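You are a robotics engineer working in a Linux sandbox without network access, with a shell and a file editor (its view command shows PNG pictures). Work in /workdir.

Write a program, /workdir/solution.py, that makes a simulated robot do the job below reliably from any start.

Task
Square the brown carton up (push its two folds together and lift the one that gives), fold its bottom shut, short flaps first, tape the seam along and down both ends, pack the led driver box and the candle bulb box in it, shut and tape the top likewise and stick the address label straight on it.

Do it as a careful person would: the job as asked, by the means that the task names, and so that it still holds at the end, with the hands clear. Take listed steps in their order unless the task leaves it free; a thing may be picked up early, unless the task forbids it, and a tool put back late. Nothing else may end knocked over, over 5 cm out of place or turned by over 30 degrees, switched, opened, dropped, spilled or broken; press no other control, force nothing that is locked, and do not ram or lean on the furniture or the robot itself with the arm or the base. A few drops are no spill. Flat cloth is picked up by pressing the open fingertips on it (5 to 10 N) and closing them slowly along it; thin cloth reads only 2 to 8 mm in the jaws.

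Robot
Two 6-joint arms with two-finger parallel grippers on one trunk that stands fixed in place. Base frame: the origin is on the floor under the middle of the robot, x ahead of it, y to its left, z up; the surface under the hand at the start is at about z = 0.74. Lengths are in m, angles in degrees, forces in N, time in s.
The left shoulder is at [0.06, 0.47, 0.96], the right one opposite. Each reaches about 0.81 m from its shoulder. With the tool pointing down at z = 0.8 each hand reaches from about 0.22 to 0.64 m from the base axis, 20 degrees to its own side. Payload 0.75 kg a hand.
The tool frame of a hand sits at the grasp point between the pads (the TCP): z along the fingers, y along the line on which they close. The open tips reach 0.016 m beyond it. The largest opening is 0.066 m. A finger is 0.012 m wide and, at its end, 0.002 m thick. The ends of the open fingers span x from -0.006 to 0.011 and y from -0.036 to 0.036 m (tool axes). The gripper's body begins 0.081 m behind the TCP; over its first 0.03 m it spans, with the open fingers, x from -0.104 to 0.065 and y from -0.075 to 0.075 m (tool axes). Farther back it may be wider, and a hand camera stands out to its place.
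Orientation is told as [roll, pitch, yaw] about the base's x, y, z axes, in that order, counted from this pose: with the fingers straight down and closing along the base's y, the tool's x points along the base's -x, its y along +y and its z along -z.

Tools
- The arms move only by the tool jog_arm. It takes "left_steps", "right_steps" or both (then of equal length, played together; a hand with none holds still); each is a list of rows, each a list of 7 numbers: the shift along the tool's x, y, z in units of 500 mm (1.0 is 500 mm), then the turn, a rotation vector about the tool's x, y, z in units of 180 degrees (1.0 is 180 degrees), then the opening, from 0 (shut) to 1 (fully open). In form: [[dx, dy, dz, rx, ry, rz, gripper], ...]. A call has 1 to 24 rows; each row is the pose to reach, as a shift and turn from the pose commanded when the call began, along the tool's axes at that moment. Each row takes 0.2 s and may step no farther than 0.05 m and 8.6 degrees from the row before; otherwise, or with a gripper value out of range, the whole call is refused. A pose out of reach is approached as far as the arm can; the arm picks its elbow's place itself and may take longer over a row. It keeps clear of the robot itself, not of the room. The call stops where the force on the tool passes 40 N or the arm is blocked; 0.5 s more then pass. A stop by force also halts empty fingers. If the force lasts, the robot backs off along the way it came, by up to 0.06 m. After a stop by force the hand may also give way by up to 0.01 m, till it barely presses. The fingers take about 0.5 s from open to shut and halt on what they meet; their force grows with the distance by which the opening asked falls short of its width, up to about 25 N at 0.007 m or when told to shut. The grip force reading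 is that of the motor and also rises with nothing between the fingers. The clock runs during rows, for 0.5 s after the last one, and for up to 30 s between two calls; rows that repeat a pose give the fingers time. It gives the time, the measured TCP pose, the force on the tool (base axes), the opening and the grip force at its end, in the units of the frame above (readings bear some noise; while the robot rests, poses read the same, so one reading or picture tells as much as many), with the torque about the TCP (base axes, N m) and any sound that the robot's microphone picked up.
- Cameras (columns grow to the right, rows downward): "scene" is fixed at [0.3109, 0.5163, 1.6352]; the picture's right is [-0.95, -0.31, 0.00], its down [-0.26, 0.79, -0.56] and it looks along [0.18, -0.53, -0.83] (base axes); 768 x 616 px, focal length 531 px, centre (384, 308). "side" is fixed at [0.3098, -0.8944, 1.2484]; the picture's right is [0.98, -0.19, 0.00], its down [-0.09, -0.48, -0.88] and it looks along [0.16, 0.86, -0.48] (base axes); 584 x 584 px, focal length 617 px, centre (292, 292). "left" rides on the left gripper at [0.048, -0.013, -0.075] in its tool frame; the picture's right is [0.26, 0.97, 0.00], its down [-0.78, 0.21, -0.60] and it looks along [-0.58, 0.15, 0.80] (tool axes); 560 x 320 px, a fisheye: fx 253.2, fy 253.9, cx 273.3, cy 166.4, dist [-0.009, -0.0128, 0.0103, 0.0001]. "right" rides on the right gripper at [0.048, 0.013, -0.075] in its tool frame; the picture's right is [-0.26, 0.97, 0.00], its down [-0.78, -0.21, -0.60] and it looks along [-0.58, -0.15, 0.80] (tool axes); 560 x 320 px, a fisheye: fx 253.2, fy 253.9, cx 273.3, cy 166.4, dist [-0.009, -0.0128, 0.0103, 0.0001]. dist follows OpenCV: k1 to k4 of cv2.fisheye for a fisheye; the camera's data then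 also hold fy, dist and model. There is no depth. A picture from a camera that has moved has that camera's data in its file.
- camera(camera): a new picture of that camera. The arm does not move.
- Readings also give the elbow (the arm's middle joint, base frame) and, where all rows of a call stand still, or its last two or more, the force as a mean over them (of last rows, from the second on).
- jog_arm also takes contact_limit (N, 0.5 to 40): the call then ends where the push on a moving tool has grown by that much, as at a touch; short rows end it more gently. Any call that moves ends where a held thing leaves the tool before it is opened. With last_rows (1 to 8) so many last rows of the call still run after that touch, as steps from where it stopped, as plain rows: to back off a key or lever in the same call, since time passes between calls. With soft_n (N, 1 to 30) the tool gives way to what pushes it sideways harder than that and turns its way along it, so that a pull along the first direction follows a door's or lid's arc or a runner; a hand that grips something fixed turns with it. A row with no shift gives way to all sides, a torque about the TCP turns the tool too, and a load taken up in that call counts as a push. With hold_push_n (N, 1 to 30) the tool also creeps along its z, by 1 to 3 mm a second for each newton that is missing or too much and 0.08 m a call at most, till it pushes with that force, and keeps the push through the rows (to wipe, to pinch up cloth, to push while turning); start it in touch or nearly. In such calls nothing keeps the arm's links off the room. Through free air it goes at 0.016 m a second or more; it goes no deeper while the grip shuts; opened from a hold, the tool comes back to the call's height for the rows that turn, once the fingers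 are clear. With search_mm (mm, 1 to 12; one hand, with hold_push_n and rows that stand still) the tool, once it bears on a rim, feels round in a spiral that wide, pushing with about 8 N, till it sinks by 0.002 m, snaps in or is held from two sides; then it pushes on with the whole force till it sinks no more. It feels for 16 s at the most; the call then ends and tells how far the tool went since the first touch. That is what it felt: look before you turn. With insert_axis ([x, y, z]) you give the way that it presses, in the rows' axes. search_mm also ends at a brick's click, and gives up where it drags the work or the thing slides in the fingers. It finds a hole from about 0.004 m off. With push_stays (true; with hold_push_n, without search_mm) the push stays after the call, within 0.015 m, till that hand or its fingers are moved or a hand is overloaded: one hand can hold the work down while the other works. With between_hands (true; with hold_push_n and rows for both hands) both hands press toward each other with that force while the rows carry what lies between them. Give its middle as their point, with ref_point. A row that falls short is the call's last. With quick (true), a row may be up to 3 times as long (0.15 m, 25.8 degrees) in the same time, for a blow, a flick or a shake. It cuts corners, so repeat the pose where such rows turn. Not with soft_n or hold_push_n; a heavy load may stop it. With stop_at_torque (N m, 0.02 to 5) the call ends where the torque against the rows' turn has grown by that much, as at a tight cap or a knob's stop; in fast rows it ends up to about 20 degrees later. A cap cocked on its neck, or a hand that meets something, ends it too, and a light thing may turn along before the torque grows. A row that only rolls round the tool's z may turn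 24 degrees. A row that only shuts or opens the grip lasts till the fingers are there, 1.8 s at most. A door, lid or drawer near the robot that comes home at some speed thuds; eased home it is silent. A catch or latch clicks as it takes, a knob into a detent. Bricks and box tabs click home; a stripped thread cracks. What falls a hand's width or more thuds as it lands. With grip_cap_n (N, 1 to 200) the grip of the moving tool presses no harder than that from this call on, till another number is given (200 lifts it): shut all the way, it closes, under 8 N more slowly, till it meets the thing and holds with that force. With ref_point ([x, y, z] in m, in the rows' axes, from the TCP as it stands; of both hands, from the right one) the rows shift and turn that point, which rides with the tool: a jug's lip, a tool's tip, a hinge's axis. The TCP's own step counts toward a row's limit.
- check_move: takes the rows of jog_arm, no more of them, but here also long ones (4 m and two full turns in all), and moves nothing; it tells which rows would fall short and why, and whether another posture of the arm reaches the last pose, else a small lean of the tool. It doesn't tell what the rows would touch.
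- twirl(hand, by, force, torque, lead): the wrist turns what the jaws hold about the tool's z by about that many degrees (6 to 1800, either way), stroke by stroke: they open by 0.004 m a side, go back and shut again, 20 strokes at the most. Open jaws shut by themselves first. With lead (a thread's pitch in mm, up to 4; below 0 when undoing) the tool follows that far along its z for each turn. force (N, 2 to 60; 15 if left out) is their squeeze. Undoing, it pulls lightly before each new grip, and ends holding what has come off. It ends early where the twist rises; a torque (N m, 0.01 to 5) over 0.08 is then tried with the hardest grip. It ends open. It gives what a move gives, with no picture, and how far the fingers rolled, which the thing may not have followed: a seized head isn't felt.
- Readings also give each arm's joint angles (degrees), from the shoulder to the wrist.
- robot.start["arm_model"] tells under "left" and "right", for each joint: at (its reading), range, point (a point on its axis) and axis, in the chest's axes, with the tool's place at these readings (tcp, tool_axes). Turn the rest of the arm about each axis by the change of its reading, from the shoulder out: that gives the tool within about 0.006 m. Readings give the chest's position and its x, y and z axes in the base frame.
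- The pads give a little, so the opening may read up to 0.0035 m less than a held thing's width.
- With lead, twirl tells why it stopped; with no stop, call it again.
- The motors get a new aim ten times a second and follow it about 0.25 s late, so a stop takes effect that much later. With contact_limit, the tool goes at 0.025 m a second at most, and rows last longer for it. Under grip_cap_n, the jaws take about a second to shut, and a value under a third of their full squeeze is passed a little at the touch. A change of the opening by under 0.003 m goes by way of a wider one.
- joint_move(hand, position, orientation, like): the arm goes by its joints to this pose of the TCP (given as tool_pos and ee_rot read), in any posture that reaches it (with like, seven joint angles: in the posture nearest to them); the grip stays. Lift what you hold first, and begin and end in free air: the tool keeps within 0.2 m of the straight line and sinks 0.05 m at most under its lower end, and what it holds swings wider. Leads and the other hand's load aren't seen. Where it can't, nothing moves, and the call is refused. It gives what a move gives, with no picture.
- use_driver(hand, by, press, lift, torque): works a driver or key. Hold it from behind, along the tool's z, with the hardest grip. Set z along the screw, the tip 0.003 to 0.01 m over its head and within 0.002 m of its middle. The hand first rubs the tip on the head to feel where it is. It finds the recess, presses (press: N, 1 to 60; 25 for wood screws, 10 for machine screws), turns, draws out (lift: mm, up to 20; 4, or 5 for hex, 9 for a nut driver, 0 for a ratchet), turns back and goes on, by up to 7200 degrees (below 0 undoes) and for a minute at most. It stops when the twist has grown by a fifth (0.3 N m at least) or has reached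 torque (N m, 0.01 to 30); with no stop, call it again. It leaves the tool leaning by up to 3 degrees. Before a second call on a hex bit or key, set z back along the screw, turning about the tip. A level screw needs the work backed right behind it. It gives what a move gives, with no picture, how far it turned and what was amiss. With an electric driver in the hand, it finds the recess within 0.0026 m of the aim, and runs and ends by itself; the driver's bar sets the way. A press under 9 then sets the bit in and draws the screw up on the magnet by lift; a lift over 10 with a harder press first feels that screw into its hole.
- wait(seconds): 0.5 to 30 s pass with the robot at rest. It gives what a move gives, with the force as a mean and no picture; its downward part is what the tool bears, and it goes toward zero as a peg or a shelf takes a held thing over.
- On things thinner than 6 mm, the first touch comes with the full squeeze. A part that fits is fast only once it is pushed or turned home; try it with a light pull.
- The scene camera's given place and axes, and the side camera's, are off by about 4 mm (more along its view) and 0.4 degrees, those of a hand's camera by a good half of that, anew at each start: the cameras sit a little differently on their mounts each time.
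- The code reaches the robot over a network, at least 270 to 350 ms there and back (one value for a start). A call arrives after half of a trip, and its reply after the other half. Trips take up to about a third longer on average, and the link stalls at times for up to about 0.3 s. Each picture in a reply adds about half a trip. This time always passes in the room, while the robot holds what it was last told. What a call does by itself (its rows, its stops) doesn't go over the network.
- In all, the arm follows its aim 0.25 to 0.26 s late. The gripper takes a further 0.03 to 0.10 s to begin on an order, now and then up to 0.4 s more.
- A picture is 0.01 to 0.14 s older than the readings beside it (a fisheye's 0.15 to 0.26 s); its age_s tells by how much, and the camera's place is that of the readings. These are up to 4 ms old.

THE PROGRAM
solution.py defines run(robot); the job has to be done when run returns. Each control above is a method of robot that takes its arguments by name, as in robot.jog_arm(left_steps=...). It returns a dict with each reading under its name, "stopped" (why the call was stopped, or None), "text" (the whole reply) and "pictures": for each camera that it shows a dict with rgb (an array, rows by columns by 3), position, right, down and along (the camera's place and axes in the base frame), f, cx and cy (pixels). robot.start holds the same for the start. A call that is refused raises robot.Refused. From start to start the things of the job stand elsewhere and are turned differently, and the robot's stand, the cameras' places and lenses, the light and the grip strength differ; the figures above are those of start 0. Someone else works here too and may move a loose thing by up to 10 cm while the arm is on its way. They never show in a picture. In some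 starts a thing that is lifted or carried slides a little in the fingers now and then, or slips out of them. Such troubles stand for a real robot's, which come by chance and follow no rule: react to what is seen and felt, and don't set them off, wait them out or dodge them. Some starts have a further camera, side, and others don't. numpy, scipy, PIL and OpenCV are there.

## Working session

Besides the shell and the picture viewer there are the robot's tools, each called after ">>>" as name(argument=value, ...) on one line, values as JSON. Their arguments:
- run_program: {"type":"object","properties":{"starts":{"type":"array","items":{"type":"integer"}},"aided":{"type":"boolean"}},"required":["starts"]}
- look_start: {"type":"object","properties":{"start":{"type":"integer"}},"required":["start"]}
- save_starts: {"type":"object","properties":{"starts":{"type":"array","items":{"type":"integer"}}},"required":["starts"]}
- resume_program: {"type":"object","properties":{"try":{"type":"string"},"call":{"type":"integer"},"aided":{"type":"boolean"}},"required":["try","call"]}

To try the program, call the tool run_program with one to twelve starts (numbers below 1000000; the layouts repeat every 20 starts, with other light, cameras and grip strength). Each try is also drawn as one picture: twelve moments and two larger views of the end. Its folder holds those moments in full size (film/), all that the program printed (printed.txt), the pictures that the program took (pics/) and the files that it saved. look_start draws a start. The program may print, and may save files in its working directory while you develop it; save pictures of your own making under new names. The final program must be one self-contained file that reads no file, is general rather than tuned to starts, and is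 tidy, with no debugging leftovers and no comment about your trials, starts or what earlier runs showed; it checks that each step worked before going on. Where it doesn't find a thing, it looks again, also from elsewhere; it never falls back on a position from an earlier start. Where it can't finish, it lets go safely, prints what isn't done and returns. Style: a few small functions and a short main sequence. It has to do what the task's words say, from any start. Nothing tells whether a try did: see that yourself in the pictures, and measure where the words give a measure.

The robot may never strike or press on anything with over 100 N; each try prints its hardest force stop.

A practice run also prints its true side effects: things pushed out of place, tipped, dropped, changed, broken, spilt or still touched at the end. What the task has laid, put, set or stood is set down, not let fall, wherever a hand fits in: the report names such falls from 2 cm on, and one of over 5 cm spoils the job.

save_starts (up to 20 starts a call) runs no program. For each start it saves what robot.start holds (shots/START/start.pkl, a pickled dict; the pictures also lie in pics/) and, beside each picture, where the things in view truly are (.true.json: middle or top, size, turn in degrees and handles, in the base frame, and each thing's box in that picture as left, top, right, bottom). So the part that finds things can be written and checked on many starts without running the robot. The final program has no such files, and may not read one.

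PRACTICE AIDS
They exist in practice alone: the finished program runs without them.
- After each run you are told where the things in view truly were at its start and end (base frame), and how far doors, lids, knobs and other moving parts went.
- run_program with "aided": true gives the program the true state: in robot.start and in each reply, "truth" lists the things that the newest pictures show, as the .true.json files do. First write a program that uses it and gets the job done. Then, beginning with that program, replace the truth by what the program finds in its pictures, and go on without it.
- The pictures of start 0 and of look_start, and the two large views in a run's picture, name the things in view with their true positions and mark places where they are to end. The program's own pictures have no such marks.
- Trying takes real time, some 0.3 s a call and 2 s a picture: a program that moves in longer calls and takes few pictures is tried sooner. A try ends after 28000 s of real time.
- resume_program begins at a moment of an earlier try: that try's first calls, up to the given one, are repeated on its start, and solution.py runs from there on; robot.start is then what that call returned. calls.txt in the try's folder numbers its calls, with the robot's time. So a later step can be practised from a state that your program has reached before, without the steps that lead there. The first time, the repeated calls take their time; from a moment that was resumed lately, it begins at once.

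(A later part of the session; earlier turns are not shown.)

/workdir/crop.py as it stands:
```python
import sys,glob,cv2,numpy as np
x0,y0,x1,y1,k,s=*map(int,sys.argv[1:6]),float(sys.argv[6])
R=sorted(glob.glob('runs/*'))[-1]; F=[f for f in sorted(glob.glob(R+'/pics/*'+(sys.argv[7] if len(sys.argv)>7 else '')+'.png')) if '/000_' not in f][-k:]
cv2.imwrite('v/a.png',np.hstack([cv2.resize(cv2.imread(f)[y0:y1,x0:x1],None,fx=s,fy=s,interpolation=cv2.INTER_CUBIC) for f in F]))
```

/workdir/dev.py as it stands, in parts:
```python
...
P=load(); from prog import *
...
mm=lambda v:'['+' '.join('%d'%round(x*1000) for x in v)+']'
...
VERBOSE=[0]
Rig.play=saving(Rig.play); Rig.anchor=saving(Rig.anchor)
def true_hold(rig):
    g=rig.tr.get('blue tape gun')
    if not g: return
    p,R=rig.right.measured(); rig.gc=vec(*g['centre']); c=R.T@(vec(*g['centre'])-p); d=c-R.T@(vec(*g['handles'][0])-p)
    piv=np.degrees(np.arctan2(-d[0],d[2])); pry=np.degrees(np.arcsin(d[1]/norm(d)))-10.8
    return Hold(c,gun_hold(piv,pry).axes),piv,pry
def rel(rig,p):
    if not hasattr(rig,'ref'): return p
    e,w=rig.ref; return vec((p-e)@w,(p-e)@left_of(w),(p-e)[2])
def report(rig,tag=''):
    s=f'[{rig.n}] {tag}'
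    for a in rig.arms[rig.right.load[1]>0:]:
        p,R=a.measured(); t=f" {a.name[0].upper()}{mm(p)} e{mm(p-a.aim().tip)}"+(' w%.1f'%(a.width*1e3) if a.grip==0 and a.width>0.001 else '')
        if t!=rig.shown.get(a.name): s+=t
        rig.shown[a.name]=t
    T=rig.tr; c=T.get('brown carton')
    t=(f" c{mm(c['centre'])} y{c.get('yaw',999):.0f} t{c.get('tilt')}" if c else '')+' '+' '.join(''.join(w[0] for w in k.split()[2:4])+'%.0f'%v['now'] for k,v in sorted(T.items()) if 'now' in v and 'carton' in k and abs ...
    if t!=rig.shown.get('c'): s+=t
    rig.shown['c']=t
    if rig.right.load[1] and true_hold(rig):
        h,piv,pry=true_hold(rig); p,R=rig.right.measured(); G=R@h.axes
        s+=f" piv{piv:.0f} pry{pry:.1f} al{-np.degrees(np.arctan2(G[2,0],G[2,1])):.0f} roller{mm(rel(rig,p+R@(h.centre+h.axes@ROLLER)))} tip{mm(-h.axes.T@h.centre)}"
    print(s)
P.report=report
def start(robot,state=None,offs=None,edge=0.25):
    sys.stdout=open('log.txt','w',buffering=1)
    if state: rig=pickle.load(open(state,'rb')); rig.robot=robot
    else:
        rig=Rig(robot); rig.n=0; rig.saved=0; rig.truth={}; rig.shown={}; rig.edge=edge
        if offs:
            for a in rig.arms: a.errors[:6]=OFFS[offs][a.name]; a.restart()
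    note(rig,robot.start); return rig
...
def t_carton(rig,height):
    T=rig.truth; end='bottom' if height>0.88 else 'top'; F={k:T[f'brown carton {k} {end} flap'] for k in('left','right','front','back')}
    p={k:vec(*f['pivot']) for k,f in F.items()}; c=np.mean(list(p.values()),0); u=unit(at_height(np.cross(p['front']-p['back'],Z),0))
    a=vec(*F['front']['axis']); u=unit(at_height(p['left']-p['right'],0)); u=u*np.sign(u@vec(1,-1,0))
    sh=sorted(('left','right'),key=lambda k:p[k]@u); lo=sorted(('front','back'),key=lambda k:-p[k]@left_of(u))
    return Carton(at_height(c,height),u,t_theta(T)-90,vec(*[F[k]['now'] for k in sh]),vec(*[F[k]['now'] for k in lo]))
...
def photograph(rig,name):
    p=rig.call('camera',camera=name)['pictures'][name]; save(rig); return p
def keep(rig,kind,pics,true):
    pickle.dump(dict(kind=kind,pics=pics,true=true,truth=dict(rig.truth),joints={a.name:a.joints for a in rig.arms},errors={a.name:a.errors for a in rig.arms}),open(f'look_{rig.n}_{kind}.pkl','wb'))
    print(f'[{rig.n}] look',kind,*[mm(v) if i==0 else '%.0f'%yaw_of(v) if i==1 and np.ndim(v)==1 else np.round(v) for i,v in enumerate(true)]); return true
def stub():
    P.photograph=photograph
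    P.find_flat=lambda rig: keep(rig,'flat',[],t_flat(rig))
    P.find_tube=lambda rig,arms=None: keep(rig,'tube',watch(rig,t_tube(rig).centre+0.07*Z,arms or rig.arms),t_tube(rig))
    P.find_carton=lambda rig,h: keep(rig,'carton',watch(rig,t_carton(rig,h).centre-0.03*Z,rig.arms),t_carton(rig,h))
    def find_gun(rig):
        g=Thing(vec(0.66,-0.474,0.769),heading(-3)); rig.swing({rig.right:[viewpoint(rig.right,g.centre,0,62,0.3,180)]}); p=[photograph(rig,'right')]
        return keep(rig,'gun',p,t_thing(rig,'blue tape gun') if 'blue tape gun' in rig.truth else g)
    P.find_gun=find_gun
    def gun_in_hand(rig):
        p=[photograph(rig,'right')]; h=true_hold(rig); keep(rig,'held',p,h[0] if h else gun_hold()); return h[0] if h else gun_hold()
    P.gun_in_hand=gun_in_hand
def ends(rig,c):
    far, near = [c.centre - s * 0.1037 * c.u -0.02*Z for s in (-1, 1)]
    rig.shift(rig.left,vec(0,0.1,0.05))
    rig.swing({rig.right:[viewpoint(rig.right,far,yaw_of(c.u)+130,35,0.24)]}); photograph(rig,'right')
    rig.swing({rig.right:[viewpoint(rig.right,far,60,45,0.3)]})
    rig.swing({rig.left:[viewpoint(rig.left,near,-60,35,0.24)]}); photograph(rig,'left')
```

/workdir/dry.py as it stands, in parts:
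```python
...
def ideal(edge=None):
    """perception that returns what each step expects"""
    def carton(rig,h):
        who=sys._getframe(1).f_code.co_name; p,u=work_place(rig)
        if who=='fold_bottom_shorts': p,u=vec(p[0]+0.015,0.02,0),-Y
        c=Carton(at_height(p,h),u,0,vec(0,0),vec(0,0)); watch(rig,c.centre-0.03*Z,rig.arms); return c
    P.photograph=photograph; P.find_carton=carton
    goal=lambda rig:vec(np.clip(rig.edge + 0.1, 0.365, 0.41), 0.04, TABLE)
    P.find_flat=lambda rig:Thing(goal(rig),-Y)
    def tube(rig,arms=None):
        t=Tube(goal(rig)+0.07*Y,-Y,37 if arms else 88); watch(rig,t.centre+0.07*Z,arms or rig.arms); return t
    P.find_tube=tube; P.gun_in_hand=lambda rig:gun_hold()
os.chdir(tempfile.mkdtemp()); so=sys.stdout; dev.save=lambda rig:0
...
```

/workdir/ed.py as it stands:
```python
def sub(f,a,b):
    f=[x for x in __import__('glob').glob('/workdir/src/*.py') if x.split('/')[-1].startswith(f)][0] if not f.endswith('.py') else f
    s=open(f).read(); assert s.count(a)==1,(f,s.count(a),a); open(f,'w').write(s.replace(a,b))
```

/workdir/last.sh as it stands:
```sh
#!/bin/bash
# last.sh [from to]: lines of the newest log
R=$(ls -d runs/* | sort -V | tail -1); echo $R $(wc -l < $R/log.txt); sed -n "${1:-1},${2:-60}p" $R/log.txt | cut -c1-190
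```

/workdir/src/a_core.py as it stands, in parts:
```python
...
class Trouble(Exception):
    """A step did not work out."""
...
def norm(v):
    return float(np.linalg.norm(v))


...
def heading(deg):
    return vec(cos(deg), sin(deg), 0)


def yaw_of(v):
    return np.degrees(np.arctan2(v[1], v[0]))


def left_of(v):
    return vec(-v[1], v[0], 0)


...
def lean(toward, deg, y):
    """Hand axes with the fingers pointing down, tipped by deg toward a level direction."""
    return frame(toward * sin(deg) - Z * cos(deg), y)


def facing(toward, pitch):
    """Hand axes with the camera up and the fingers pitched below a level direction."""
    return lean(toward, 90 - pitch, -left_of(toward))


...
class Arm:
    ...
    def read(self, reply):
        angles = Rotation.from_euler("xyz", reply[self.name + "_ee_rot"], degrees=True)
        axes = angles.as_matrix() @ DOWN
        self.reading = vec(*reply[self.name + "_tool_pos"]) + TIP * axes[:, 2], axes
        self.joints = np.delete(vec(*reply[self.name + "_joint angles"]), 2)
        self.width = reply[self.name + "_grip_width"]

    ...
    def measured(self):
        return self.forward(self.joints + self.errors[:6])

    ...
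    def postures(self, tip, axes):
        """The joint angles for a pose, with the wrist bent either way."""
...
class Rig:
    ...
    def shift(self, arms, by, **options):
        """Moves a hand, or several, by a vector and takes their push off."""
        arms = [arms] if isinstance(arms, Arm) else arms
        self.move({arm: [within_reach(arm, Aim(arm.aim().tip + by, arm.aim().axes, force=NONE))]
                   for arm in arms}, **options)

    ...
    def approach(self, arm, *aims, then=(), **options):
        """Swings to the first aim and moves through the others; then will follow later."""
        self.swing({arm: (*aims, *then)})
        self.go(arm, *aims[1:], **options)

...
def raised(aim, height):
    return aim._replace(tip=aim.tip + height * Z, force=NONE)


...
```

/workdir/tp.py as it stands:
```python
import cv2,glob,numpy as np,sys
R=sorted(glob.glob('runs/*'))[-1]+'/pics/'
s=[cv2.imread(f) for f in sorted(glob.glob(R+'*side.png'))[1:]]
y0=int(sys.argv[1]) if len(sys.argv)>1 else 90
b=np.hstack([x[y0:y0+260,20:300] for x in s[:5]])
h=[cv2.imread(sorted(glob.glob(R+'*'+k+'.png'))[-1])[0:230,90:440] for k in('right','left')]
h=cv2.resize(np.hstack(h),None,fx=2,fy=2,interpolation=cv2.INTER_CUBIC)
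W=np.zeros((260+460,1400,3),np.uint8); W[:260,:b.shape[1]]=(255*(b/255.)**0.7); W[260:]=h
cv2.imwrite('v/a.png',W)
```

```bash
cd /workdir && cat > src/d_tape.py <<'E'


# ---------------------------------------------------------------- taping

# In the gun's own axes (x from the handle to the head, z along the roll's axle), from its middle.
ROLLER, GUN_GRASP = vec(0.141, -0.050, 0), vec(-0.050, -0.018, -0.021)

# The gun in the jaws: where the fingertips are on it, and their angle to its handle.
Grasp = namedtuple("Grasp", "tip pivot")

# The roller, from an edge of the carton: how far along the tape's way and how far up it is, the slope of
# the handle, how far its push pries the gun round between the jaws, that push, and the gun's yaw.
Stroke = namedtuple("Stroke", "along up slope pry push lift yaw", defaults=(0, 0, 0))


def gun_aim(grasp, edge, way, stroke):
    along, up, slope, pry, push, lift, yaw = stroke
    x, y = -way * cos(slope) - Z * sin(slope), -way * sin(slope) + Z * cos(slope)
    gun = rot(Z, yaw) @ np.c_[x, y, np.cross(x, y)]
    return Aim(edge + along * way + up * Z + gun @ (grasp.tip - ROLLER),
               gun @ rot(Z, -pry) @ lean(X, 90 - grasp.pivot, Y), 0, push * way + lift * Z)


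def gun_grasp(gun):
    axes = rot(Z, yaw_of(gun.u))
    return Aim(gun.centre + axes @ GUN_GRASP, axes @ lean(X, 30, Y), 0.8)


def take_gun(rig):
    """Lifts the tape gun by its handle and returns where it lay."""
    arm, gun = rig.right, find_gun(rig)
    grasp = gun_grasp(gun)
    back = grasp._replace(tip=grasp.tip - 0.06 * grasp.axes[:, 2])
    rig.approach(arm, raised(back, 0.08), back)
    rig.go(arm, grasp, step=0.015, hold=1)
    rig.go(arm, Aim(grip=0), hold=3)
    if not 0.015 < arm.width < 0.03:
        raise Trouble("the tape gun is not in the jaws")
    axes = lean(X, 40, Y)
    arm.contact, arm.load = axes.T @ (ROLLER - GUN_GRASP), (axes.T @ (0.02 * X - GUN_GRASP), 3.0)
    rig.go(arm, Aim(grasp.tip + 0.07 * Z), Aim(grasp.tip + vec(-0.02, 0, 0.16)), step=0.015)
    rig.shift(arm, vec(-0.1, 0, 0.1))
    return gun


def return_gun(rig, gun):
    """Lays the tape gun where it was."""
    arm, down = rig.right, gun_grasp(gun)._replace(grip=0)
    rig.approach(arm, down._replace(tip=down.tip + vec(-0.12, 0, 0.26)), Aim(down.tip + vec(-0.02, 0, 0.16)),
                 raised(down, 0.07), step=0.02)
    arm.contact, arm.load = NONE, (NONE, 0.0)
    rig.go(arm, raised(down, 0.004), step=0.008, hold=1)
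    rig.go(arm, Aim(grip=0.8), hold=2)
    rig.shift(arm, 0.01 * Z - 0.06 * down.axes[:, 2], step=0.015)
    rig.shift(arm, 0.12 * Z)


def hold_seam(rig, carton):
    """Presses both long flaps shut with the left fingers astride the seam, toward its near end."""
    toward = rot(Z, -14) @ carton.u
    spot = Aim(carton.centre - 0.053 * carton.u + 0.008 * Z, facing(toward, 55), 1)
    rig.approach(rig.left, raised(spot, 0.09), raised(spot, 0.045))
    rig.go(rig.left, spot._replace(grip=0.85, force=-16 * Z), step=0.008, hold=1)
    if rig.left.measured()[0][2] > spot.tip[2] + 0.006:
        raise Trouble("the long flaps do not shut")


def hold_beside_seam(rig, carton):
    """Moves the left hand out of the gun's way, to press on the left flap alone."""
    inward = -left_of(carton.u)
    spot = Aim(carton.centre - 0.05 * inward + 0.008 * Z, lean(inward, 52, left_of(inward)), 0.7)
    aside = spot._replace(tip=spot.tip - 0.06 * inward + 0.03 * Z)
    rig.shift(rig.left, 0.025 * Z)
    rig.go(rig.left, Aim(rig.left.aim().tip - 0.1 * inward), aside, raised(spot, 0.015), raised(spot, 0.004))
    rig.go(rig.left, spot._replace(force=-16 * Z), hold=1)


def roll(rig, grasp, edge, way, *strokes, step=0.007, **options):
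    rig.go(rig.right, *[gun_aim(grasp, edge, way, Stroke(*s)) for s in strokes], step=step, **options)
    report(rig, str(strokes[-1][:3]))


def stick_far_end(rig, grasp, edge, way):
    """Sticks the tape's end on the far wall and rolls it up over the edge."""
    for slope in range(72, 58, -1):
        press = gun_aim(grasp, edge, way, Stroke(-0.013, -0.045, slope, 10, yaw=-7))
        if 0 < rig.right.postures(press.tip, press.axes)[1][3] < HIGH[3] - 7:
            break
    ready = [gun_aim(grasp, edge, way, Stroke(-0.035, up, slope, -1, yaw=-7)) for up in (0.05, -0.045)]
    rig.approach(rig.right, *ready, then=[gun_aim(grasp, edge, way, Stroke(0.1, 0.01, 55, 0))], step=0.015)
    report(rig, "low")
    roll(rig, grasp, edge, way, (-0.013, -0.045, slope, 10, 7, 0, -7), hold=2)
    photograph(rig,'side')
    roll(rig, grasp, edge, way, (-0.013, -0.025, slope, 10, 7, 1, -7))
    roll(rig, grasp, edge, way, (-0.012, -0.008, slope - 2, 9, 6, 1, -5))
    roll(rig, grasp, edge, way, (-0.012, 0.004, slope - 3, 5, 3, 1, -3), (-0.006, 0.016, slope - 3, 0, 0, 0))
    roll(rig, grasp, edge, way, (0, 0.016, 64, 0), (0.002, 0.011, 62, 4, 0, -6), hold=1)


def finish_near_end(rig, grasp, edge, way):
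    """Rolls the tape down the near wall, and cuts it by tipping the blade in."""
    roll(rig, grasp, edge, way, (0.006, 0.016, 42, -4), (0.024, 0.008, 41, -5), (0.024, -0.008, 40, -5))
    roll(rig, grasp, edge, way, (0.011, -0.008, 40, -10, -7), hold=1)
    photograph(rig,'side')
    roll(rig, grasp, edge, way, (0.011, -0.03, 40, -10, -7))
    roll(rig, grasp, edge, way, (0.011, -0.052, 40, -10, -7))
    photograph(rig,'side')
    rig.heard = ""
    for slope in range(44, 65, 4):
        roll(rig, grasp, edge, way, (0.011, -0.052, slope, -10, -6), turn=2, hold=1)
        if "snap" in rig.heard:
            break
    photograph(rig,'side')
    roll(rig, grasp, edge, way, (0.035, -0.045, 50, -4), (0.035, 0.04, 48, -4), (0, 0.07, 48, -4),
         (-0.1, 0.09, 55, -4), step=0.015)


def lay_tape(rig, carton, grasp):
    way = -carton.u
    far, near = [carton.centre + s * 0.1037 * way + 0.0037 * Z for s in (-1, 1)]
    rig.ref = far, way
    stick_far_end(rig, grasp, far, way)
    roll(rig, grasp, far, way, (0.02, 0.011, 61, 8, 1.5, -7), (0.09, 0.011, 58, 9, 1.5, -7), step=0.01)
    hold_beside_seam(rig, carton)
    rig.ref = near, way
    roll(rig, grasp, near, way, (-0.06, 0.011, 50, 10, 1.5, -6), (-0.003, 0.011, 42, 10, 1.5, -5), step=0.01)
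    finish_near_end(rig, grasp, near, way)


def tape_seam(rig, height):
    """Tapes the upper seam, from down the far wall to down the near one."""
    carton = find_carton(rig, height)
    hold_seam(rig, carton)
    gun = take_gun(rig)
    lay_tape(rig, carton, gun_in_hand(rig))
    return_gun(rig, gun)
    rig.shift(rig.left, 0.08 * Z + 0.05 * left_of(carton.u))
E
python3 - <<'E'
from ed import sub
s=open('dev.py').read()
a=s.index('def true_hold'); b=s.index('def rel(')
s=s[:a]+'''def true_hold(rig):
    g=rig.tr.get('blue tape gun')
    if not g: return
    p,R=rig.right.measured(); c=R.T@(vec(*g['centre'])-p); d=c-R.T@(vec(*g['handles'][0])-p)
    piv=np.degrees(np.arctan2(-d[0],d[2])); pry=np.degrees(np.arcsin(d[1]/norm(d)))-10.8
    G=(rot(Z,-pry)@lean(X,90-piv,Y)).T
    return -G.T@c,piv,pry,R@G,p+R@(c+G@ROLLER)
'''+s[b:]
a=s.index("        h,piv,pry=true_hold"); b=s.index("    print(s)\nP.report")
s=s[:a]+'''        tip,piv,pry,G,ro=true_hold(rig)
        s+=f" piv{piv:.0f} pry{pry:.1f} al{-np.degrees(np.arctan2(G[2,0],G[2,1])):.0f} roller{mm(rel(rig,ro))} tip{mm(tip)}"
'''+s[b:]
a=s.index("        p=[photograph(rig,'right')]; h=true_hold"); b=s.index("    P.gun_in_hand=")
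s=s[:a]+"        p=[photograph(rig,'right')]; h=true_hold(rig); keep(rig,'held',p,h[:2] if h else ()); return Grasp(vec(-0.049,-0.014,-0.013),50.5)\n"+s[b:]
open('dev.py','w').write(s)
sub('dry.py',"lambda rig:gun_hold()","lambda rig:Grasp(vec(-0.049,-0.014,-0.013),50.5)")
E
cat > exp.py <<'E'
def main(robot):
    stub(); rig=start(robot,'/workdir/runs/059_start10/state_109.pkl'); VERBOSE[0]=0
    carton=t_carton(rig,INVERTED); arm=rig.right
    axes = lean(X, 40, Y)
    arm.contact, arm.load = axes.T @ (ROLLER - GUN_GRASP), (axes.T @ (0.02 * X - GUN_GRASP), 3.0)
    lay_tape(rig,carton,P.gun_in_hand(rig))
    return_gun(rig, Thing(vec(0.66,-0.474,0.769),heading(-3)))
    rig.shift(rig.left, 0.08 * Z + 0.05 * left_of(carton.u))
    ends(rig,carton)
E
python3 dry.py v
```

```text
  swing stick_far_end r[51, 8, 76, 161, -45, -4]
DRY: ['stick_far_end', 'roll'] right q4 29 margin 7 stretch 0.469 [51, 8, 93, 167, -29, 2] [51, 7, 90, 168, -33, 1]
DRY: ['stick_far_end', 'roll'] right q4 33 margin 7 stretch 0.475 [51, 7, 90, 168, -33, 1] [52, 6, 88, 167, -35, -1]
  swing return_gun r[-2, -6, 109, 0, 47, 1]
  swing main r[9, 28, 98, 76, 80, 55]
  swing main r[25, -17, 137, 86, 31, 77]
  swing main l[76, -14, 159, -156, 40, -14] ok 334 rows
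```

>>> resume_program(try="059_start10", call=109, aided=true)

```text
start 10: the program ran to its end; ended at 352 s after 45 calls; force stops 0; side effects: none; picture: runs/060_start10/film.png
truly, at the start (base frame, m): brown carton middle [0.378, 0.083, 0.742], turned 9.0 degrees; led driver box middle [0.314, -0.302, 0.76], turned 55.0 degrees; brown carton inside top [0.385, 0.039, 0.813], turned 9.0 degrees; candle bulb box middle [0.453, -0.313, 0.76], turned 69.0 degrees; address label middle [0.622, -0.304, 0.815], turned -84.0 degrees; brown carton left bottom flap middle [0.362, -0.003, 0.748], turned to 0.0 degrees (shut 90.0, open 0.0); brown carton left wall middle [0.348, 0.078, 0.748], turned to 2.0 degrees (shut 90.0, open 0.0); brown carton front bottom flap middle [0.392, -0.002, 0.742], turned to 0.0 degrees (shut 90.0, open 0.0); brown carton left top flap middle [0.335, 0.16, 0.748], turned to 0.0 degrees (shut 90.0, open 0.0); brown carton front top flap middle [0.364, 0.168, 0.742], turned to 0.0 degrees (shut 90.0, open 0.0); label feeder middle [0.648, -0.301, 0.777], turned -84.0 degrees; brown carton back wall middle [0.516, 0.106, 0.751], turned to 178.0 degrees (shut 90.0, open 0.0); brown carton back bottom flap middle [0.53, 0.021, 0.751], turned to 0.0 degrees (shut 90.0, open 0.0); brown carton back top flap middle [0.502, 0.191, 0.751], turned to 0.0 degrees (shut 90.0, open 0.0); brown carton right bottom flap middle [0.559, 0.03, 0.744], turned to -0.0 degrees (shut 90.0, open 0.0); brown carton right top flap middle [0.532, 0.192, 0.744], turned to -0.0 degrees (shut 90.0, open 0.0)
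truly, at the end (base frame, m): brown carton middle [0.313, -0.079, 0.861], turned -31.0 degrees; led driver box middle [0.314, -0.302, 0.76], turned 55.0 degrees; brown carton inside top [0.35, -0.018, 0.906], turned -31.0 degrees; candle bulb box middle [0.453, -0.313, 0.76], turned 69.0 degrees; address label middle [0.622, -0.304, 0.815], turned -84.0 degrees; brown carton left wall middle [0.266, 0.034, 0.861], turned to 87.2 degrees (shut 90.0, open 0.0); brown carton left bottom flap middle [0.295, 0.014, 0.9], turned to 102.8 degrees (shut 90.0, open 0.0); brown carton front bottom flap middle [0.332, -0.048, 0.912], turned to 90.5 degrees (shut 90.0, open 0.0); brown carton right bottom flap middle [0.411, -0.053, 0.9], turned to 102.8 degrees (shut 90.0, open 0.0); brown carton left top flap middle [0.266, 0.034, 0.779], turned to 0.0 degrees (shut 90.0, open 0.0); brown carton right wall middle [0.44, -0.072, 0.861], turned to 87.2 degrees (shut 90.0, open 0.0); brown carton back bottom flap middle [0.375, 0.01, 0.912], turned to 90.7 degrees (shut 90.0, open 0.0); brown carton back wall middle [0.393, 0.04, 0.861], turned to 92.8 degrees (shut 90.0, open 0.0); brown carton front top flap middle [0.313, -0.079, 0.775], turned to 0.6 degrees (shut 90.0, open 0.0); brown carton back top flap middle [0.393, 0.04, 0.775], turned to 1.3 degrees (shut 90.0, open 0.0); brown carton right top flap middle [0.44, -0.072, 0.779], turned to -0.0 degrees (shut 90.0, open 0.0)
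truly, parts that move: brown carton left bottom flap turns from 90 (shut) to 0 (open) degrees: 0 at the start, 0 to 102.8 on the way, 102.8 at the end; brown carton left wall turns from 90 (shut) to 0 (open) degrees: 2 at the start, 2 to 87.2 on the way, 87.2 at the end; brown carton front bottom flap turns from 90 (shut) to 0 (open) degrees: 0 at the start, 0 to 90.7 on the way, 90.5 at the end; brown carton left top flap turns from 90 (shut) to 0 (open) degrees: 0 at the start, 0 to 0 on the way, 0 at the end; brown carton front top flap turns from 90 (shut) to 0 (open) degrees: 0 at the start, 0 to 3 on the way, 0.6 at the end; brown carton back wall turns from 90 (shut) to 0 (open) degrees: 178 at the start, 92.8 to 178 on the way, 92.8 at the end; brown carton back bottom flap turns from 90 (shut) to 0 (open) degrees: 0 at the start, 0 to 90.7 on the way, 90.7 at the end; brown carton back top flap turns from 90 (shut) to 0 (open) degrees: 0 at the start, -0.9 to 1.3 on the way, 1.3 at the end
```

```bash
cd /workdir && ./last.sh | sed 's/c\[3.*rb103//'; python3 tp.py
```

```text
runs/060_start10 29
[110] look held [-45 -21 -13] 50.0
[113] low R[448 -59 1060] e[-4 3 -1] w21.8  piv49 pry-0.8 al69 roller[-29 -6 -44] tip[-47 -14 -13]
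  >> 114 heard: rip
[114] (-0.013, -0.045, 69) R[436 -52 1061] e[4 -2 0] w24.2  piv49 pry9.1 al71 roller[-13 -7 -46] tip[-49 -15 -12]
  >> 116 heard: rip
[116] (-0.013, -0.025, 69) R[432 -47 1078] e[0 3 -2] w25.0 piv50 pry11.3 al70 roller[-11 -6 -29] tip[-51 -16 -13]
  >> 117 heard: rip
[117] (-0.012, -0.008, 67) R[423 -43 1093] e[-3 4 -3] w25.0 piv49 pry11.9 al66 roller[-13 -7 -9] tip[-49 -16 -12]
[118] (-0.006, 0.016, 66) R[414 -42 1117] e[-1 2 -3] w21.8  piv48 pry1.7 al65 roller[-9 -9 12] tip[-51 -13 -13]
  >> 119 heard: rip
[119] (0.002, 0.011, 62) R[403 -41 1100] e[6 -8 -10] w22.2 piv47 pry3.5 al62 roller[-10 -1 -1] tip[-51 -14 -13]
  >> 120 heard: rip, rip
[120] (0.09, 0.011, 58) R[307 21 1103] e[-3 2 -4] w25.7 piv47 pry12.5 al54 roller[75 -9 11] tip[-53 -17 -13]
  >> 121 heard: rip
  >> 125 heard: rip, rip, rip
[125] (-0.003, 0.011, 42) R[164 107 1077] e[-9 4 -3] w25.7  piv48 pry12.6 al40 roller[-4 -7 9] tip[-54 -17 -14]
[126] (0.024, -0.008, 40) R[141 121 1057] e[-4 1 0] w21.8 piv50 pry0.2 al36 roller[13 3 -5] tip[-56 -13 -17]
  >> 127 heard: rip
[127] (0.011, -0.008, 40) R[166 107 1056] e[10 -6 0] w27.7 piv58 pry-16.4 al46 roller[18 33 -31] tip[-61 -9 -20]
  >> 129 heard: snap
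[129] (0.011, -0.03, 40) R[161 111 1050] e[4 -2 15] w27.7 piv60 pry-17.1 al45 roller[18 33 -35] tip[-61 -10 -19]
[130] (0.011, -0.052, 40) R[164 109 1016] e[7 -4 3] w27.3  piv59 pry-16.8 al46 roller[19 36 -70] tip[-61 -10 -20]
[132] (0.011, -0.052, 44) R[171 104 1022] e[5 -3 1] w27.3 piv60 pry-17.0 al49 roller[21 38 -71] tip[-62 -9 -20]
[133] (0.011, -0.052, 48) R[177 99 1031] e[2 -3 2] w27.3 piv59 pry-17.4 al54 roller[26 36 -69] tip[-62 -10 -20]
[134] (0.011, -0.052, 52) R[184 95 1039] e[-1 -1 4] w27.3 piv59 pry-17.2 al57 roller[27 35 -66] tip[-63 -10 -20]
[135] (0.011, -0.052, 56) R[192 89 1046] e[-3 0 5] w27.3 piv59 pry-17.1 al61 roller[31 35 -63] tip[-62 -10 -20]
[136] (0.011, -0.052, 60) R[201 83 1053] e[-6 1 7] w27.3 piv59 pry-16.8 al65 roller[34 35 -60] tip[-62 -10 -20]
[137] (0.011, -0.052, 64) R[210 77 1059] e[-7 1 10] w27.3 piv59 pry-17.3 al70 roller[39 34 -57] tip[-62 -9 -20]
[139] (-0.1, 0.09, 55) R[289 35 1178] e[1 2 -4] w24.2 piv52 pry-10.2 al62 roller[-81 10 66] tip[-62 -10 -19]
```

View /workdir/v/a.png

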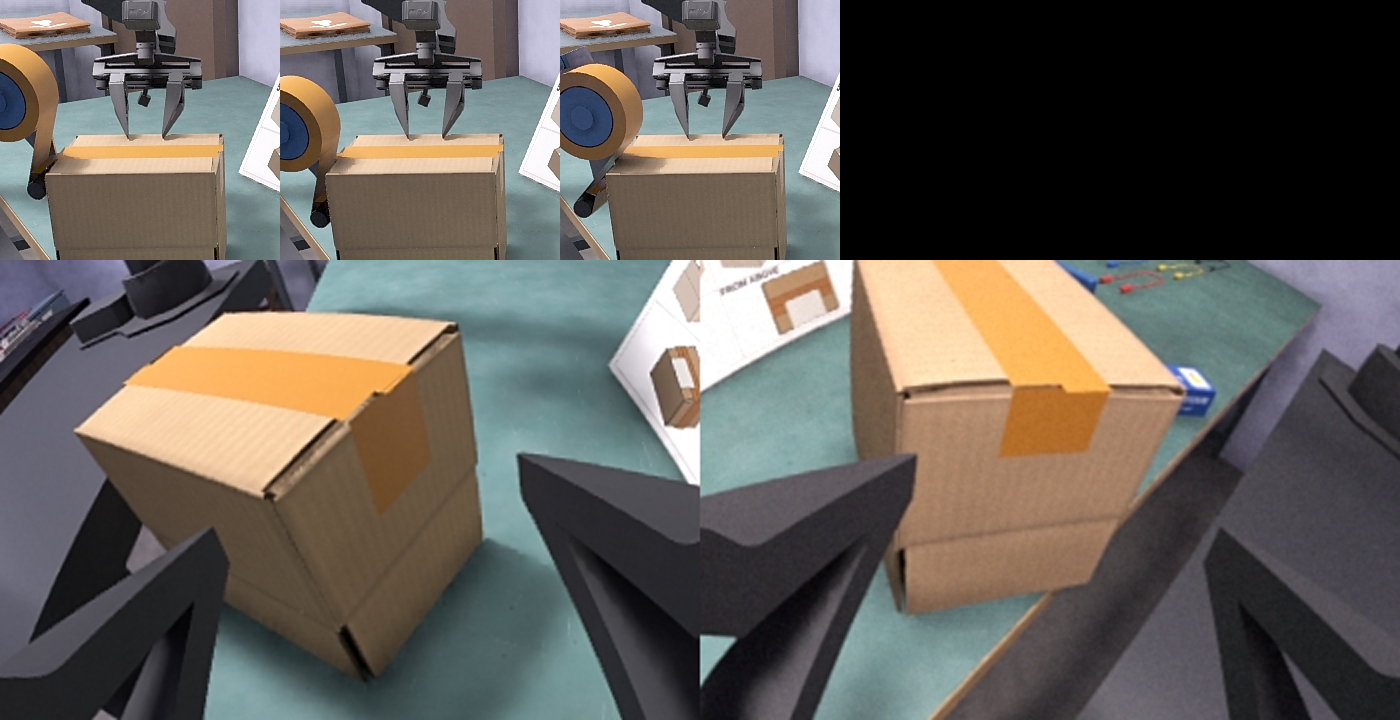

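```bash
cd /workdir && python3 - <<'E'
from ed import sub
s=open('src/d_tape.py').read()
a=s.index('    roll(rig, grasp, edge, way, (0.006, 0.016, 42, -4)'); b=s.index('        if "snap"')
s=s[:a]+'''    grasp = grasp._replace(tip=grasp.tip - 0.006 * X)
    roll(rig, grasp, edge, way, (0.008, 0.016, 42, -2), (0.022, 0.002, 41, -3))
    roll(rig, grasp, edge, way, (0.011, -0.008, 40, -6, -3.5), hold=1)
    roll(rig, grasp, edge, way, (0.011, -0.03, 40, -6, -3.5))
    roll(rig, grasp, edge, way, (0.011, -0.052, 40, -6, -3.5))
    photograph(rig,'side')
    rig.heard = ""
    for slope in range(44, 65, 4):
        roll(rig, grasp, edge, way, (0.011, -0.052, slope, -6, -3.5), turn=2, hold=1)
'''+s[b:]
open('src/d_tape.py','w').write(s)
E
cat > exp.py <<'E'
def main(robot):
    stub(); rig=start(robot,'/workdir/runs/060_start10/state_125.pkl'); VERBOSE[0]=0
    carton=t_carton(rig,INVERTED); arm=rig.right
    finish_near_end(rig,Grasp(vec(-0.049,-0.014,-0.013),50.5),*rig.ref)
    return_gun(rig, Thing(vec(0.66,-0.474,0.769),heading(-3)))
    rig.shift(rig.left, 0.08 * Z + 0.05 * left_of(carton.u))
    ends(rig,carton)
E
python3 dry.py
```

```text
 ok 203 rows
```

>>> resume_program(try="060_start10", call=125, aided=true)

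```text
start 10: the program ran to its end; ended at 348 s after 26 calls; force stops 0; side effects: none; picture: runs/061_start10/film.png
truly, at the start (base frame, m): brown carton middle [0.378, 0.083, 0.742], turned 9.0 degrees; led driver box middle [0.314, -0.302, 0.76], turned 55.0 degrees; brown carton inside top [0.385, 0.039, 0.813], turned 9.0 degrees; candle bulb box middle [0.453, -0.313, 0.76], turned 69.0 degrees; address label middle [0.622, -0.304, 0.815], turned -84.0 degrees; brown carton left bottom flap middle [0.362, -0.003, 0.748], turned to 0.0 degrees (shut 90.0, open 0.0); brown carton left wall middle [0.348, 0.078, 0.748], turned to 2.0 degrees (shut 90.0, open 0.0); brown carton front bottom flap middle [0.392, -0.002, 0.742], turned to 0.0 degrees (shut 90.0, open 0.0); brown carton left top flap middle [0.335, 0.16, 0.748], turned to 0.0 degrees (shut 90.0, open 0.0); brown carton front top flap middle [0.364, 0.168, 0.742], turned to 0.0 degrees (shut 90.0, open 0.0); label feeder middle [0.648, -0.301, 0.777], turned -84.0 degrees; brown carton back wall middle [0.516, 0.106, 0.751], turned to 178.0 degrees (shut 90.0, open 0.0); brown carton back bottom flap middle [0.53, 0.021, 0.751], turned to 0.0 degrees (shut 90.0, open 0.0); brown carton back top flap middle [0.502, 0.191, 0.751], turned to 0.0 degrees (shut 90.0, open 0.0); brown carton right bottom flap middle [0.559, 0.03, 0.744], turned to -0.0 degrees (shut 90.0, open 0.0); brown carton right top flap middle [0.532, 0.192, 0.744], turned to -0.0 degrees (shut 90.0, open 0.0)
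truly, at the end (base frame, m): brown carton middle [0.315, -0.08, 0.861], turned -31.0 degrees; led driver box middle [0.314, -0.302, 0.76], turned 55.0 degrees; brown carton inside top [0.352, -0.018, 0.906], turned -31.0 degrees; candle bulb box middle [0.453, -0.313, 0.76], turned 69.0 degrees; address label middle [0.622, -0.304, 0.815], turned -84.0 degrees; brown carton left wall middle [0.267, 0.032, 0.861], turned to 87.2 degrees (shut 90.0, open 0.0); brown carton left bottom flap middle [0.296, 0.013, 0.9], turned to 102.5 degrees (shut 90.0, open 0.0); brown carton front bottom flap middle [0.333, -0.049, 0.912], turned to 90.5 degrees (shut 90.0, open 0.0); brown carton right bottom flap middle [0.413, -0.053, 0.9], turned to 102.8 degrees (shut 90.0, open 0.0); brown carton left top flap middle [0.267, 0.032, 0.779], turned to 0.0 degrees (shut 90.0, open 0.0); brown carton right wall middle [0.442, -0.072, 0.861], turned to 87.2 degrees (shut 90.0, open 0.0); brown carton back bottom flap middle [0.376, 0.009, 0.912], turned to 90.7 degrees (shut 90.0, open 0.0); brown carton back wall middle [0.394, 0.04, 0.861], turned to 92.8 degrees (shut 90.0, open 0.0); brown carton front top flap middle [0.315, -0.08, 0.775], turned to 0.7 degrees (shut 90.0, open 0.0); brown carton back top flap middle [0.394, 0.039, 0.775], turned to 1.4 degrees (shut 90.0, open 0.0); brown carton right top flap middle [0.442, -0.072, 0.779], turned to -0.0 degrees (shut 90.0, open 0.0)
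truly, parts that move: brown carton left bottom flap turns from 90 (shut) to 0 (open) degrees: 0 at the start, 0 to 102.8 on the way, 102.5 at the end; brown carton left wall turns from 90 (shut) to 0 (open) degrees: 2 at the start, 2 to 87.2 on the way, 87.2 at the end; brown carton front bottom flap turns from 90 (shut) to 0 (open) degrees: 0 at the start, 0 to 90.7 on the way, 90.5 at the end; brown carton left top flap turns from 90 (shut) to 0 (open) degrees: 0 at the start, 0 to 0 on the way, 0 at the end; brown carton front top flap turns from 90 (shut) to 0 (open) degrees: 0 at the start, 0 to 2.8 on the way, 0.7 at the end; brown carton back wall turns from 90 (shut) to 0 (open) degrees: 178 at the start, 92.8 to 178 on the way, 92.8 at the end; brown carton back bottom flap turns from 90 (shut) to 0 (open) degrees: 0 at the start, 0 to 90.7 on the way, 90.7 at the end; brown carton back top flap turns from 90 (shut) to 0 (open) degrees: 0 at the start, -0.7 to 1.4 on the way, 1.4 at the end
```

```bash
cd /workdir && ./last.sh | sed 's/c\[3.*rb103//'; python3 crop.py 90 0 440 200 2 1.2
```

```text
runs/061_start10 10
[126] (0.022, 0.002, 41) R[143 120 1074] e[-2 0 1] w21.8  piv50 pry-1.0 al40 roller[21 1 4] tip[-56 -13 -16]
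[127] (0.011, -0.008, 40) R[141 118 1062] e[-11 3 1] w22.2 piv51 pry-2.1 al35 roller[9 3 3] tip[-56 -13 -17]
[128] (0.011, -0.03, 40) R[135 120 1054] e[-18 4 16] w21.8 piv52 pry-0.5 al32 roller[10 2 3] tip[-55 -13 -16]
[129] (0.011, -0.052, 40) R[124 123 1041] e[-28 8 24] w21.8 piv52 pry1.8 al28 roller[10 1 2] tip[-54 -14 -16]
[131] (0.011, -0.052, 44) R[131 116 1052] e[-31 6 27] w21.8  piv52 pry2.4 al32 roller[10 2 2] tip[-54 -14 -16]
[132] (0.011, -0.052, 48) R[142 110 1064] e[-30 6 31] w21.8 piv52 pry1.7 al37 roller[9 3 2] tip[-54 -14 -16]
[133] (0.011, -0.052, 52) R[154 105 1075] e[-28 7 35] w21.8 piv53 pry0.9 al42 roller[10 2 2] tip[-54 -14 -16]
  >> 134 heard: snap
[134] (0.011, -0.052, 56) R[188 91 1066] e[-4 0 20] w23.0  piv57 pry-5.1 al55 roller[14 22 -30] tip[-55 -13 -17]
[136] (-0.1, 0.09, 55) R[285 36 1183] e[1 1 -3] w22.2 piv55 pry-1.6 al53 roller[-103 17 90] tip[-54 -12 -16]
```

View /workdir/v/a.png

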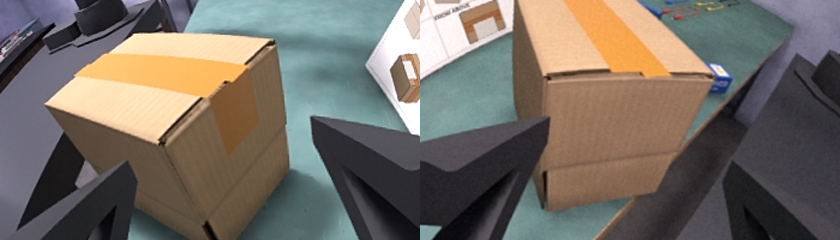

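```bash
cd /workdir && python3 - <<'E'
from ed import sub
s=open('src/d_tape.py').read()
a=s.index('    roll(rig, grasp, edge, way, (0.008, 0.016, 42, -2)'); b=s.index('        if "snap"')
s=s[:a]+'''    roll(rig, grasp, edge, way, (0.008, 0.016, 42, -2), (0.026, 0.002, 40, -2), (0.024, -0.016, 38, -2))
    rig.heard = ""
    for push in (1, 2, 3, 4, 5, 6):
        roll(rig, grasp, edge, way, (0.011, -0.018, 38, -1.5 * push, -push), hold=1)
        if "rip" in rig.heard:
            break
    roll(rig, grasp, edge, way, (0.011, -0.035, 38, -1.5 * push, -push))
    roll(rig, grasp, edge, way, (0.011, -0.052, 38, -1.5 * push, -push))
    photograph(rig,'side')
    rig.heard = ""
    for slope in range(44, 65, 4):
        roll(rig, grasp, edge, way, (0.011, -0.052, slope, -1.5 * push, -push), turn=2, hold=1)
'''+s[b:]
open('src/d_tape.py','w').write(s)
E
python3 dry.py
```

```text
 ok 217 rows
```

>>> resume_program(try="060_start10", call=125, aided=true)

```text
start 10: the program ran to its end; ended at 351 s after 28 calls; force stops 0; side effects: none; picture: runs/062_start10/film.png
truly, at the start (base frame, m): brown carton middle [0.378, 0.083, 0.742], turned 9.0 degrees; led driver box middle [0.314, -0.302, 0.76], turned 55.0 degrees; brown carton inside top [0.385, 0.039, 0.813], turned 9.0 degrees; candle bulb box middle [0.453, -0.313, 0.76], turned 69.0 degrees; address label middle [0.622, -0.304, 0.815], turned -84.0 degrees; brown carton left bottom flap middle [0.362, -0.003, 0.748], turned to 0.0 degrees (shut 90.0, open 0.0); brown carton left wall middle [0.348, 0.078, 0.748], turned to 2.0 degrees (shut 90.0, open 0.0); brown carton front bottom flap middle [0.392, -0.002, 0.742], turned to 0.0 degrees (shut 90.0, open 0.0); brown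 carton left top flap middle [0.335, 0.16, 0.748], turned to 0.0 degrees (shut 90.0, open 0.0); brown carton front top flap middle [0.364, 0.168, 0.742], turned to 0.0 degrees (shut 90.0, open 0.0); label feeder middle [0.648, -0.301, 0.777], turned -84.0 degrees; brown carton back wall middle [0.516, 0.106, 0.751], turned to 178.0 degrees (shut 90.0, open 0.0); brown carton back bottom flap middle [0.53, 0.021, 0.751], turned to 0.0 degrees (shut 90.0, open 0.0); brown carton back top flap middle [0.502, 0.191, 0.751], turned to 0.0 degrees (shut 90.0, open 0.0); brown carton right bottom flap middle [0.559, 0.03, 0.744], turned to -0.0 degrees (shut 90.0, open 0.0); brown carton right top flap middle [0.532, 0.192, 0.744], turned to -0.0 degrees (shut 90.0, open 0.0)
truly, at the end (base frame, m): brown carton middle [0.313, -0.079, 0.861], turned -31.0 degrees; led driver box middle [0.314, -0.302, 0.76], turned 55.0 degrees; brown carton inside top [0.35, -0.018, 0.906], turned -31.0 degrees; candle bulb box middle [0.453, -0.313, 0.76], turned 69.0 degrees; address label middle [0.622, -0.304, 0.815], turned -84.0 degrees; brown carton left wall middle [0.266, 0.034, 0.861], turned to 87.2 degrees (shut 90.0, open 0.0); brown carton left bottom flap middle [0.295, 0.014, 0.9], turned to 102.8 degrees (shut 90.0, open 0.0); brown carton front bottom flap middle [0.332, -0.048, 0.912], turned to 90.5 degrees (shut 90.0, open 0.0); brown carton right bottom flap middle [0.411, -0.053, 0.9], turned to 102.8 degrees (shut 90.0, open 0.0); brown carton left top flap middle [0.266, 0.034, 0.779], turned to 0.0 degrees (shut 90.0, open 0.0); brown carton right wall middle [0.44, -0.072, 0.861], turned to 87.2 degrees (shut 90.0, open 0.0); brown carton back bottom flap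 middle [0.375, 0.01, 0.912], turned to 90.7 degrees (shut 90.0, open 0.0); brown carton back wall middle [0.393, 0.04, 0.861], turned to 92.8 degrees (shut 90.0, open 0.0); brown carton front top flap middle [0.313, -0.079, 0.775], turned to 0.7 degrees (shut 90.0, open 0.0); brown carton back top flap middle [0.393, 0.04, 0.775], turned to 1.2 degrees (shut 90.0, open 0.0); brown carton right top flap middle [0.44, -0.072, 0.779], turned to -0.0 degrees (shut 90.0, open 0.0)
truly, parts that move: brown carton left bottom flap turns from 90 (shut) to 0 (open) degrees: 0 at the start, 0 to 102.8 on the way, 102.8 at the end; brown carton left wall turns from 90 (shut) to 0 (open) degrees: 2 at the start, 2 to 87.2 on the way, 87.2 at the end; brown carton front bottom flap turns from 90 (shut) to 0 (open) degrees: 0 at the start, 0 to 90.6 on the way, 90.5 at the end; brown carton left top flap turns from 90 (shut) to 0 (open) degrees: 0 at the start, 0 to 0 on the way, 0 at the end; brown carton front top flap turns from 90 (shut) to 0 (open) degrees: 0 at the start, 0 to 0.8 on the way, 0.7 at the end; brown carton back wall turns from 90 (shut) to 0 (open) degrees: 178 at the start, 92.8 to 178 on the way, 92.8 at the end; brown carton back bottom flap turns from 90 (shut) to 0 (open) degrees: 0 at the start, 0 to 90.7 on the way, 90.7 at the end; brown carton back top flap turns from 90 (shut) to 0 (open) degrees: 0 at the start, 0 to 1.2 on the way, 1.2 at the end
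```

```bash
cd /workdir && ./last.sh | sed 's/c\[3.*rb103//'; python3 crop.py 90 0 440 200 2 1.2
```

```text
runs/062_start10 13
[126] (0.024, -0.016, 38) R[136 125 1048] e[-1 0 0] w21.8  piv50 pry-1.5 al38 roller[26 2 -19] tip[-56 -13 -17]
[127] (0.011, -0.018, 38) R[147 119 1043] e[-1 0 -3] w22.2 piv49 pry-1.8 al39 roller[15 0 -25] tip[-56 -13 -17]
[128] (0.011, -0.018, 38) R[149 117 1047] e[2 -2 1] w22.6 piv50 pry-3.4 al40 roller[12 4 -24] tip[-58 -12 -17]
[129] (0.011, -0.018, 38) R[151 117 1049] e[4 -2 3] w23.0  piv50 pry-5.7 al40 roller[13 4 -24] tip[-57 -12 -17]
[130] (0.011, -0.018, 38) R[152 117 1053] e[5 -1 7] w23.8 piv51 pry-8.1 al41 roller[14 4 -23] tip[-58 -12 -17]
[131] (0.011, -0.018, 38) R[154 115 1049] e[6 -3 3] w25.0 piv52 pry-10.2 al42 roller[14 9 -27] tip[-59 -12 -17]
[132] (0.011, -0.018, 38) R[155 115 1050] e[7 -3 4] w25.7 piv53 pry-11.9 al42 roller[14 15 -28] tip[-60 -10 -18]
  >> 133 heard: rip
[133] (0.011, -0.035, 38) R[155 115 1030] e[7 -4 1] w26.1 piv54 pry-13.5 al42 roller[15 18 -49] tip[-60 -10 -19]
[134] (0.011, -0.052, 38) R[155 114 1014] e[7 -4 2] w26.1 piv54 pry-13.7 al42 roller[15 20 -66] tip[-61 -10 -19]
  >> 136 heard: snap
[136] (0.011, -0.052, 44) R[168 106 1023] e[6 -4 -2] w26.1  piv54 pry-13.7 al48 roller[17 21 -67] tip[-60 -10 -19]
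[138] (-0.1, 0.09, 55) R[286 36 1183] e[1 1 -4] w24.6 piv49 pry-10.3 al62 roller[-77 -2 72] tip[-59 -10 -18]
```

View /workdir/v/a.png

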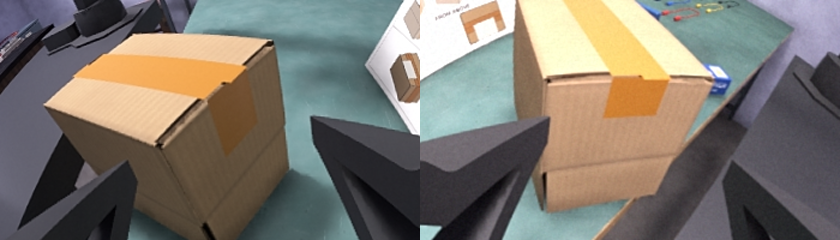

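```bash
cd /workdir && python3 - <<'E'
from ed import sub
sub('d','for push in (1, 2, 3, 4, 5, 6):','for push in (3,):')
sub('d','(0.011, -0.052, 38,','(0.011, -0.045, 38,')
sub('d','(0.011, -0.052, slope,','(0.011, -0.045, slope,')
E
python3 dry.py
```

```text
 ok 205 rows
```

>>> resume_program(try="060_start10", call=125, aided=true)

```text
start 10: the program ran to its end; ended at 346 s after 24 calls; force stops 0; side effects: none; picture: runs/063_start10/film.png
truly, at the start (base frame, m): brown carton middle [0.378, 0.083, 0.742], turned 9.0 degrees; led driver box middle [0.314, -0.302, 0.76], turned 55.0 degrees; brown carton inside top [0.385, 0.039, 0.813], turned 9.0 degrees; candle bulb box middle [0.453, -0.313, 0.76], turned 69.0 degrees; address label middle [0.622, -0.304, 0.815], turned -84.0 degrees; brown carton left bottom flap middle [0.362, -0.003, 0.748], turned to 0.0 degrees (shut 90.0, open 0.0); brown carton left wall middle [0.348, 0.078, 0.748], turned to 2.0 degrees (shut 90.0, open 0.0); brown carton front bottom flap middle [0.392, -0.002, 0.742], turned to 0.0 degrees (shut 90.0, open 0.0); brown carton left top flap middle [0.335, 0.16, 0.748], turned to 0.0 degrees (shut 90.0, open 0.0); brown carton front top flap middle [0.364, 0.168, 0.742], turned to 0.0 degrees (shut 90.0, open 0.0); label feeder middle [0.648, -0.301, 0.777], turned -84.0 degrees; brown carton back wall middle [0.516, 0.106, 0.751], turned to 178.0 degrees (shut 90.0, open 0.0); brown carton back bottom flap middle [0.53, 0.021, 0.751], turned to 0.0 degrees (shut 90.0, open 0.0); brown carton back top flap middle [0.502, 0.191, 0.751], turned to 0.0 degrees (shut 90.0, open 0.0); brown carton right bottom flap middle [0.559, 0.03, 0.744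], turned to -0.0 degrees (shut 90.0, open 0.0); brown carton right top flap middle [0.532, 0.192, 0.744], turned to -0.0 degrees (shut 90.0, open 0.0)
truly, at the end (base frame, m): brown carton middle [0.313, -0.079, 0.861], turned -31.0 degrees; led driver box middle [0.314, -0.302, 0.76], turned 55.0 degrees; brown carton inside top [0.35, -0.018, 0.906], turned -31.0 degrees; candle bulb box middle [0.453, -0.313, 0.76], turned 69.0 degrees; address label middle [0.622, -0.304, 0.815], turned -84.0 degrees; brown carton left wall middle [0.266, 0.034, 0.861], turned to 87.2 degrees (shut 90.0, open 0.0); brown carton left bottom flap middle [0.295, 0.014, 0.9], turned to 102.8 degrees (shut 90.0, open 0.0); brown carton front bottom flap middle [0.331, -0.048, 0.912], turned to 90.5 degrees (shut 90.0, open 0.0); brown carton right bottom flap middle [0.411, -0.053, 0.9], turned to 102.8 degrees (shut 90.0, open 0.0); brown carton left top flap middle [0.266, 0.034, 0.779], turned to 0.0 degrees (shut 90.0, open 0.0); brown carton right wall middle [0.44, -0.072, 0.861], turned to 87.2 degrees (shut 90.0, open 0.0); brown carton back bottom flap middle [0.375, 0.01, 0.912], turned to 90.7 degrees (shut 90.0, open 0.0); brown carton back wall middle [0.393, 0.04, 0.861], turned to 92.8 degrees (shut 90.0, open 0.0); brown carton front top flap middle [0.313, -0.079, 0.775], turned to 0.8 degrees (shut 90.0, open 0.0); brown carton back top flap middle [0.393, 0.04, 0.775], turned to 1.1 degrees (shut 90.0, open 0.0); brown carton right top flap middle [0.44, -0.072, 0.779], turned to -0.0 degrees (shut 90.0, open 0.0)
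truly, parts that move: brown carton left bottom flap turns from 90 (shut) to 0 (open) degrees: 0 at the start, 0 to 102.8 on the way, 102.8 at the end; brown carton left wall turns from 90 (shut) to 0 (open) degrees: 2 at the start, 2 to 87.2 on the way, 87.2 at the end; brown carton front bottom flap turns from 90 (shut) to 0 (open) degrees: 0 at the start, 0 to 90.6 on the way, 90.5 at the end; brown carton left top flap turns from 90 (shut) to 0 (open) degrees: 0 at the start, 0 to 0 on the way, 0 at the end; brown carton front top flap turns from 90 (shut) to 0 (open) degrees: 0 at the start, 0 to 0.8 on the way, 0.8 at the end; brown carton back wall turns from 90 (shut) to 0 (open) degrees: 178 at the start, 92.8 to 178 on the way, 92.8 at the end; brown carton back bottom flap turns from 90 (shut) to 0 (open) degrees: 0 at the start, 0 to 90.7 on the way, 90.7 at the end; brown carton back top flap turns from 90 (shut) to 0 (open) degrees: 0 at the start, 0 to 1.1 on the way, 1.1 at the end
```

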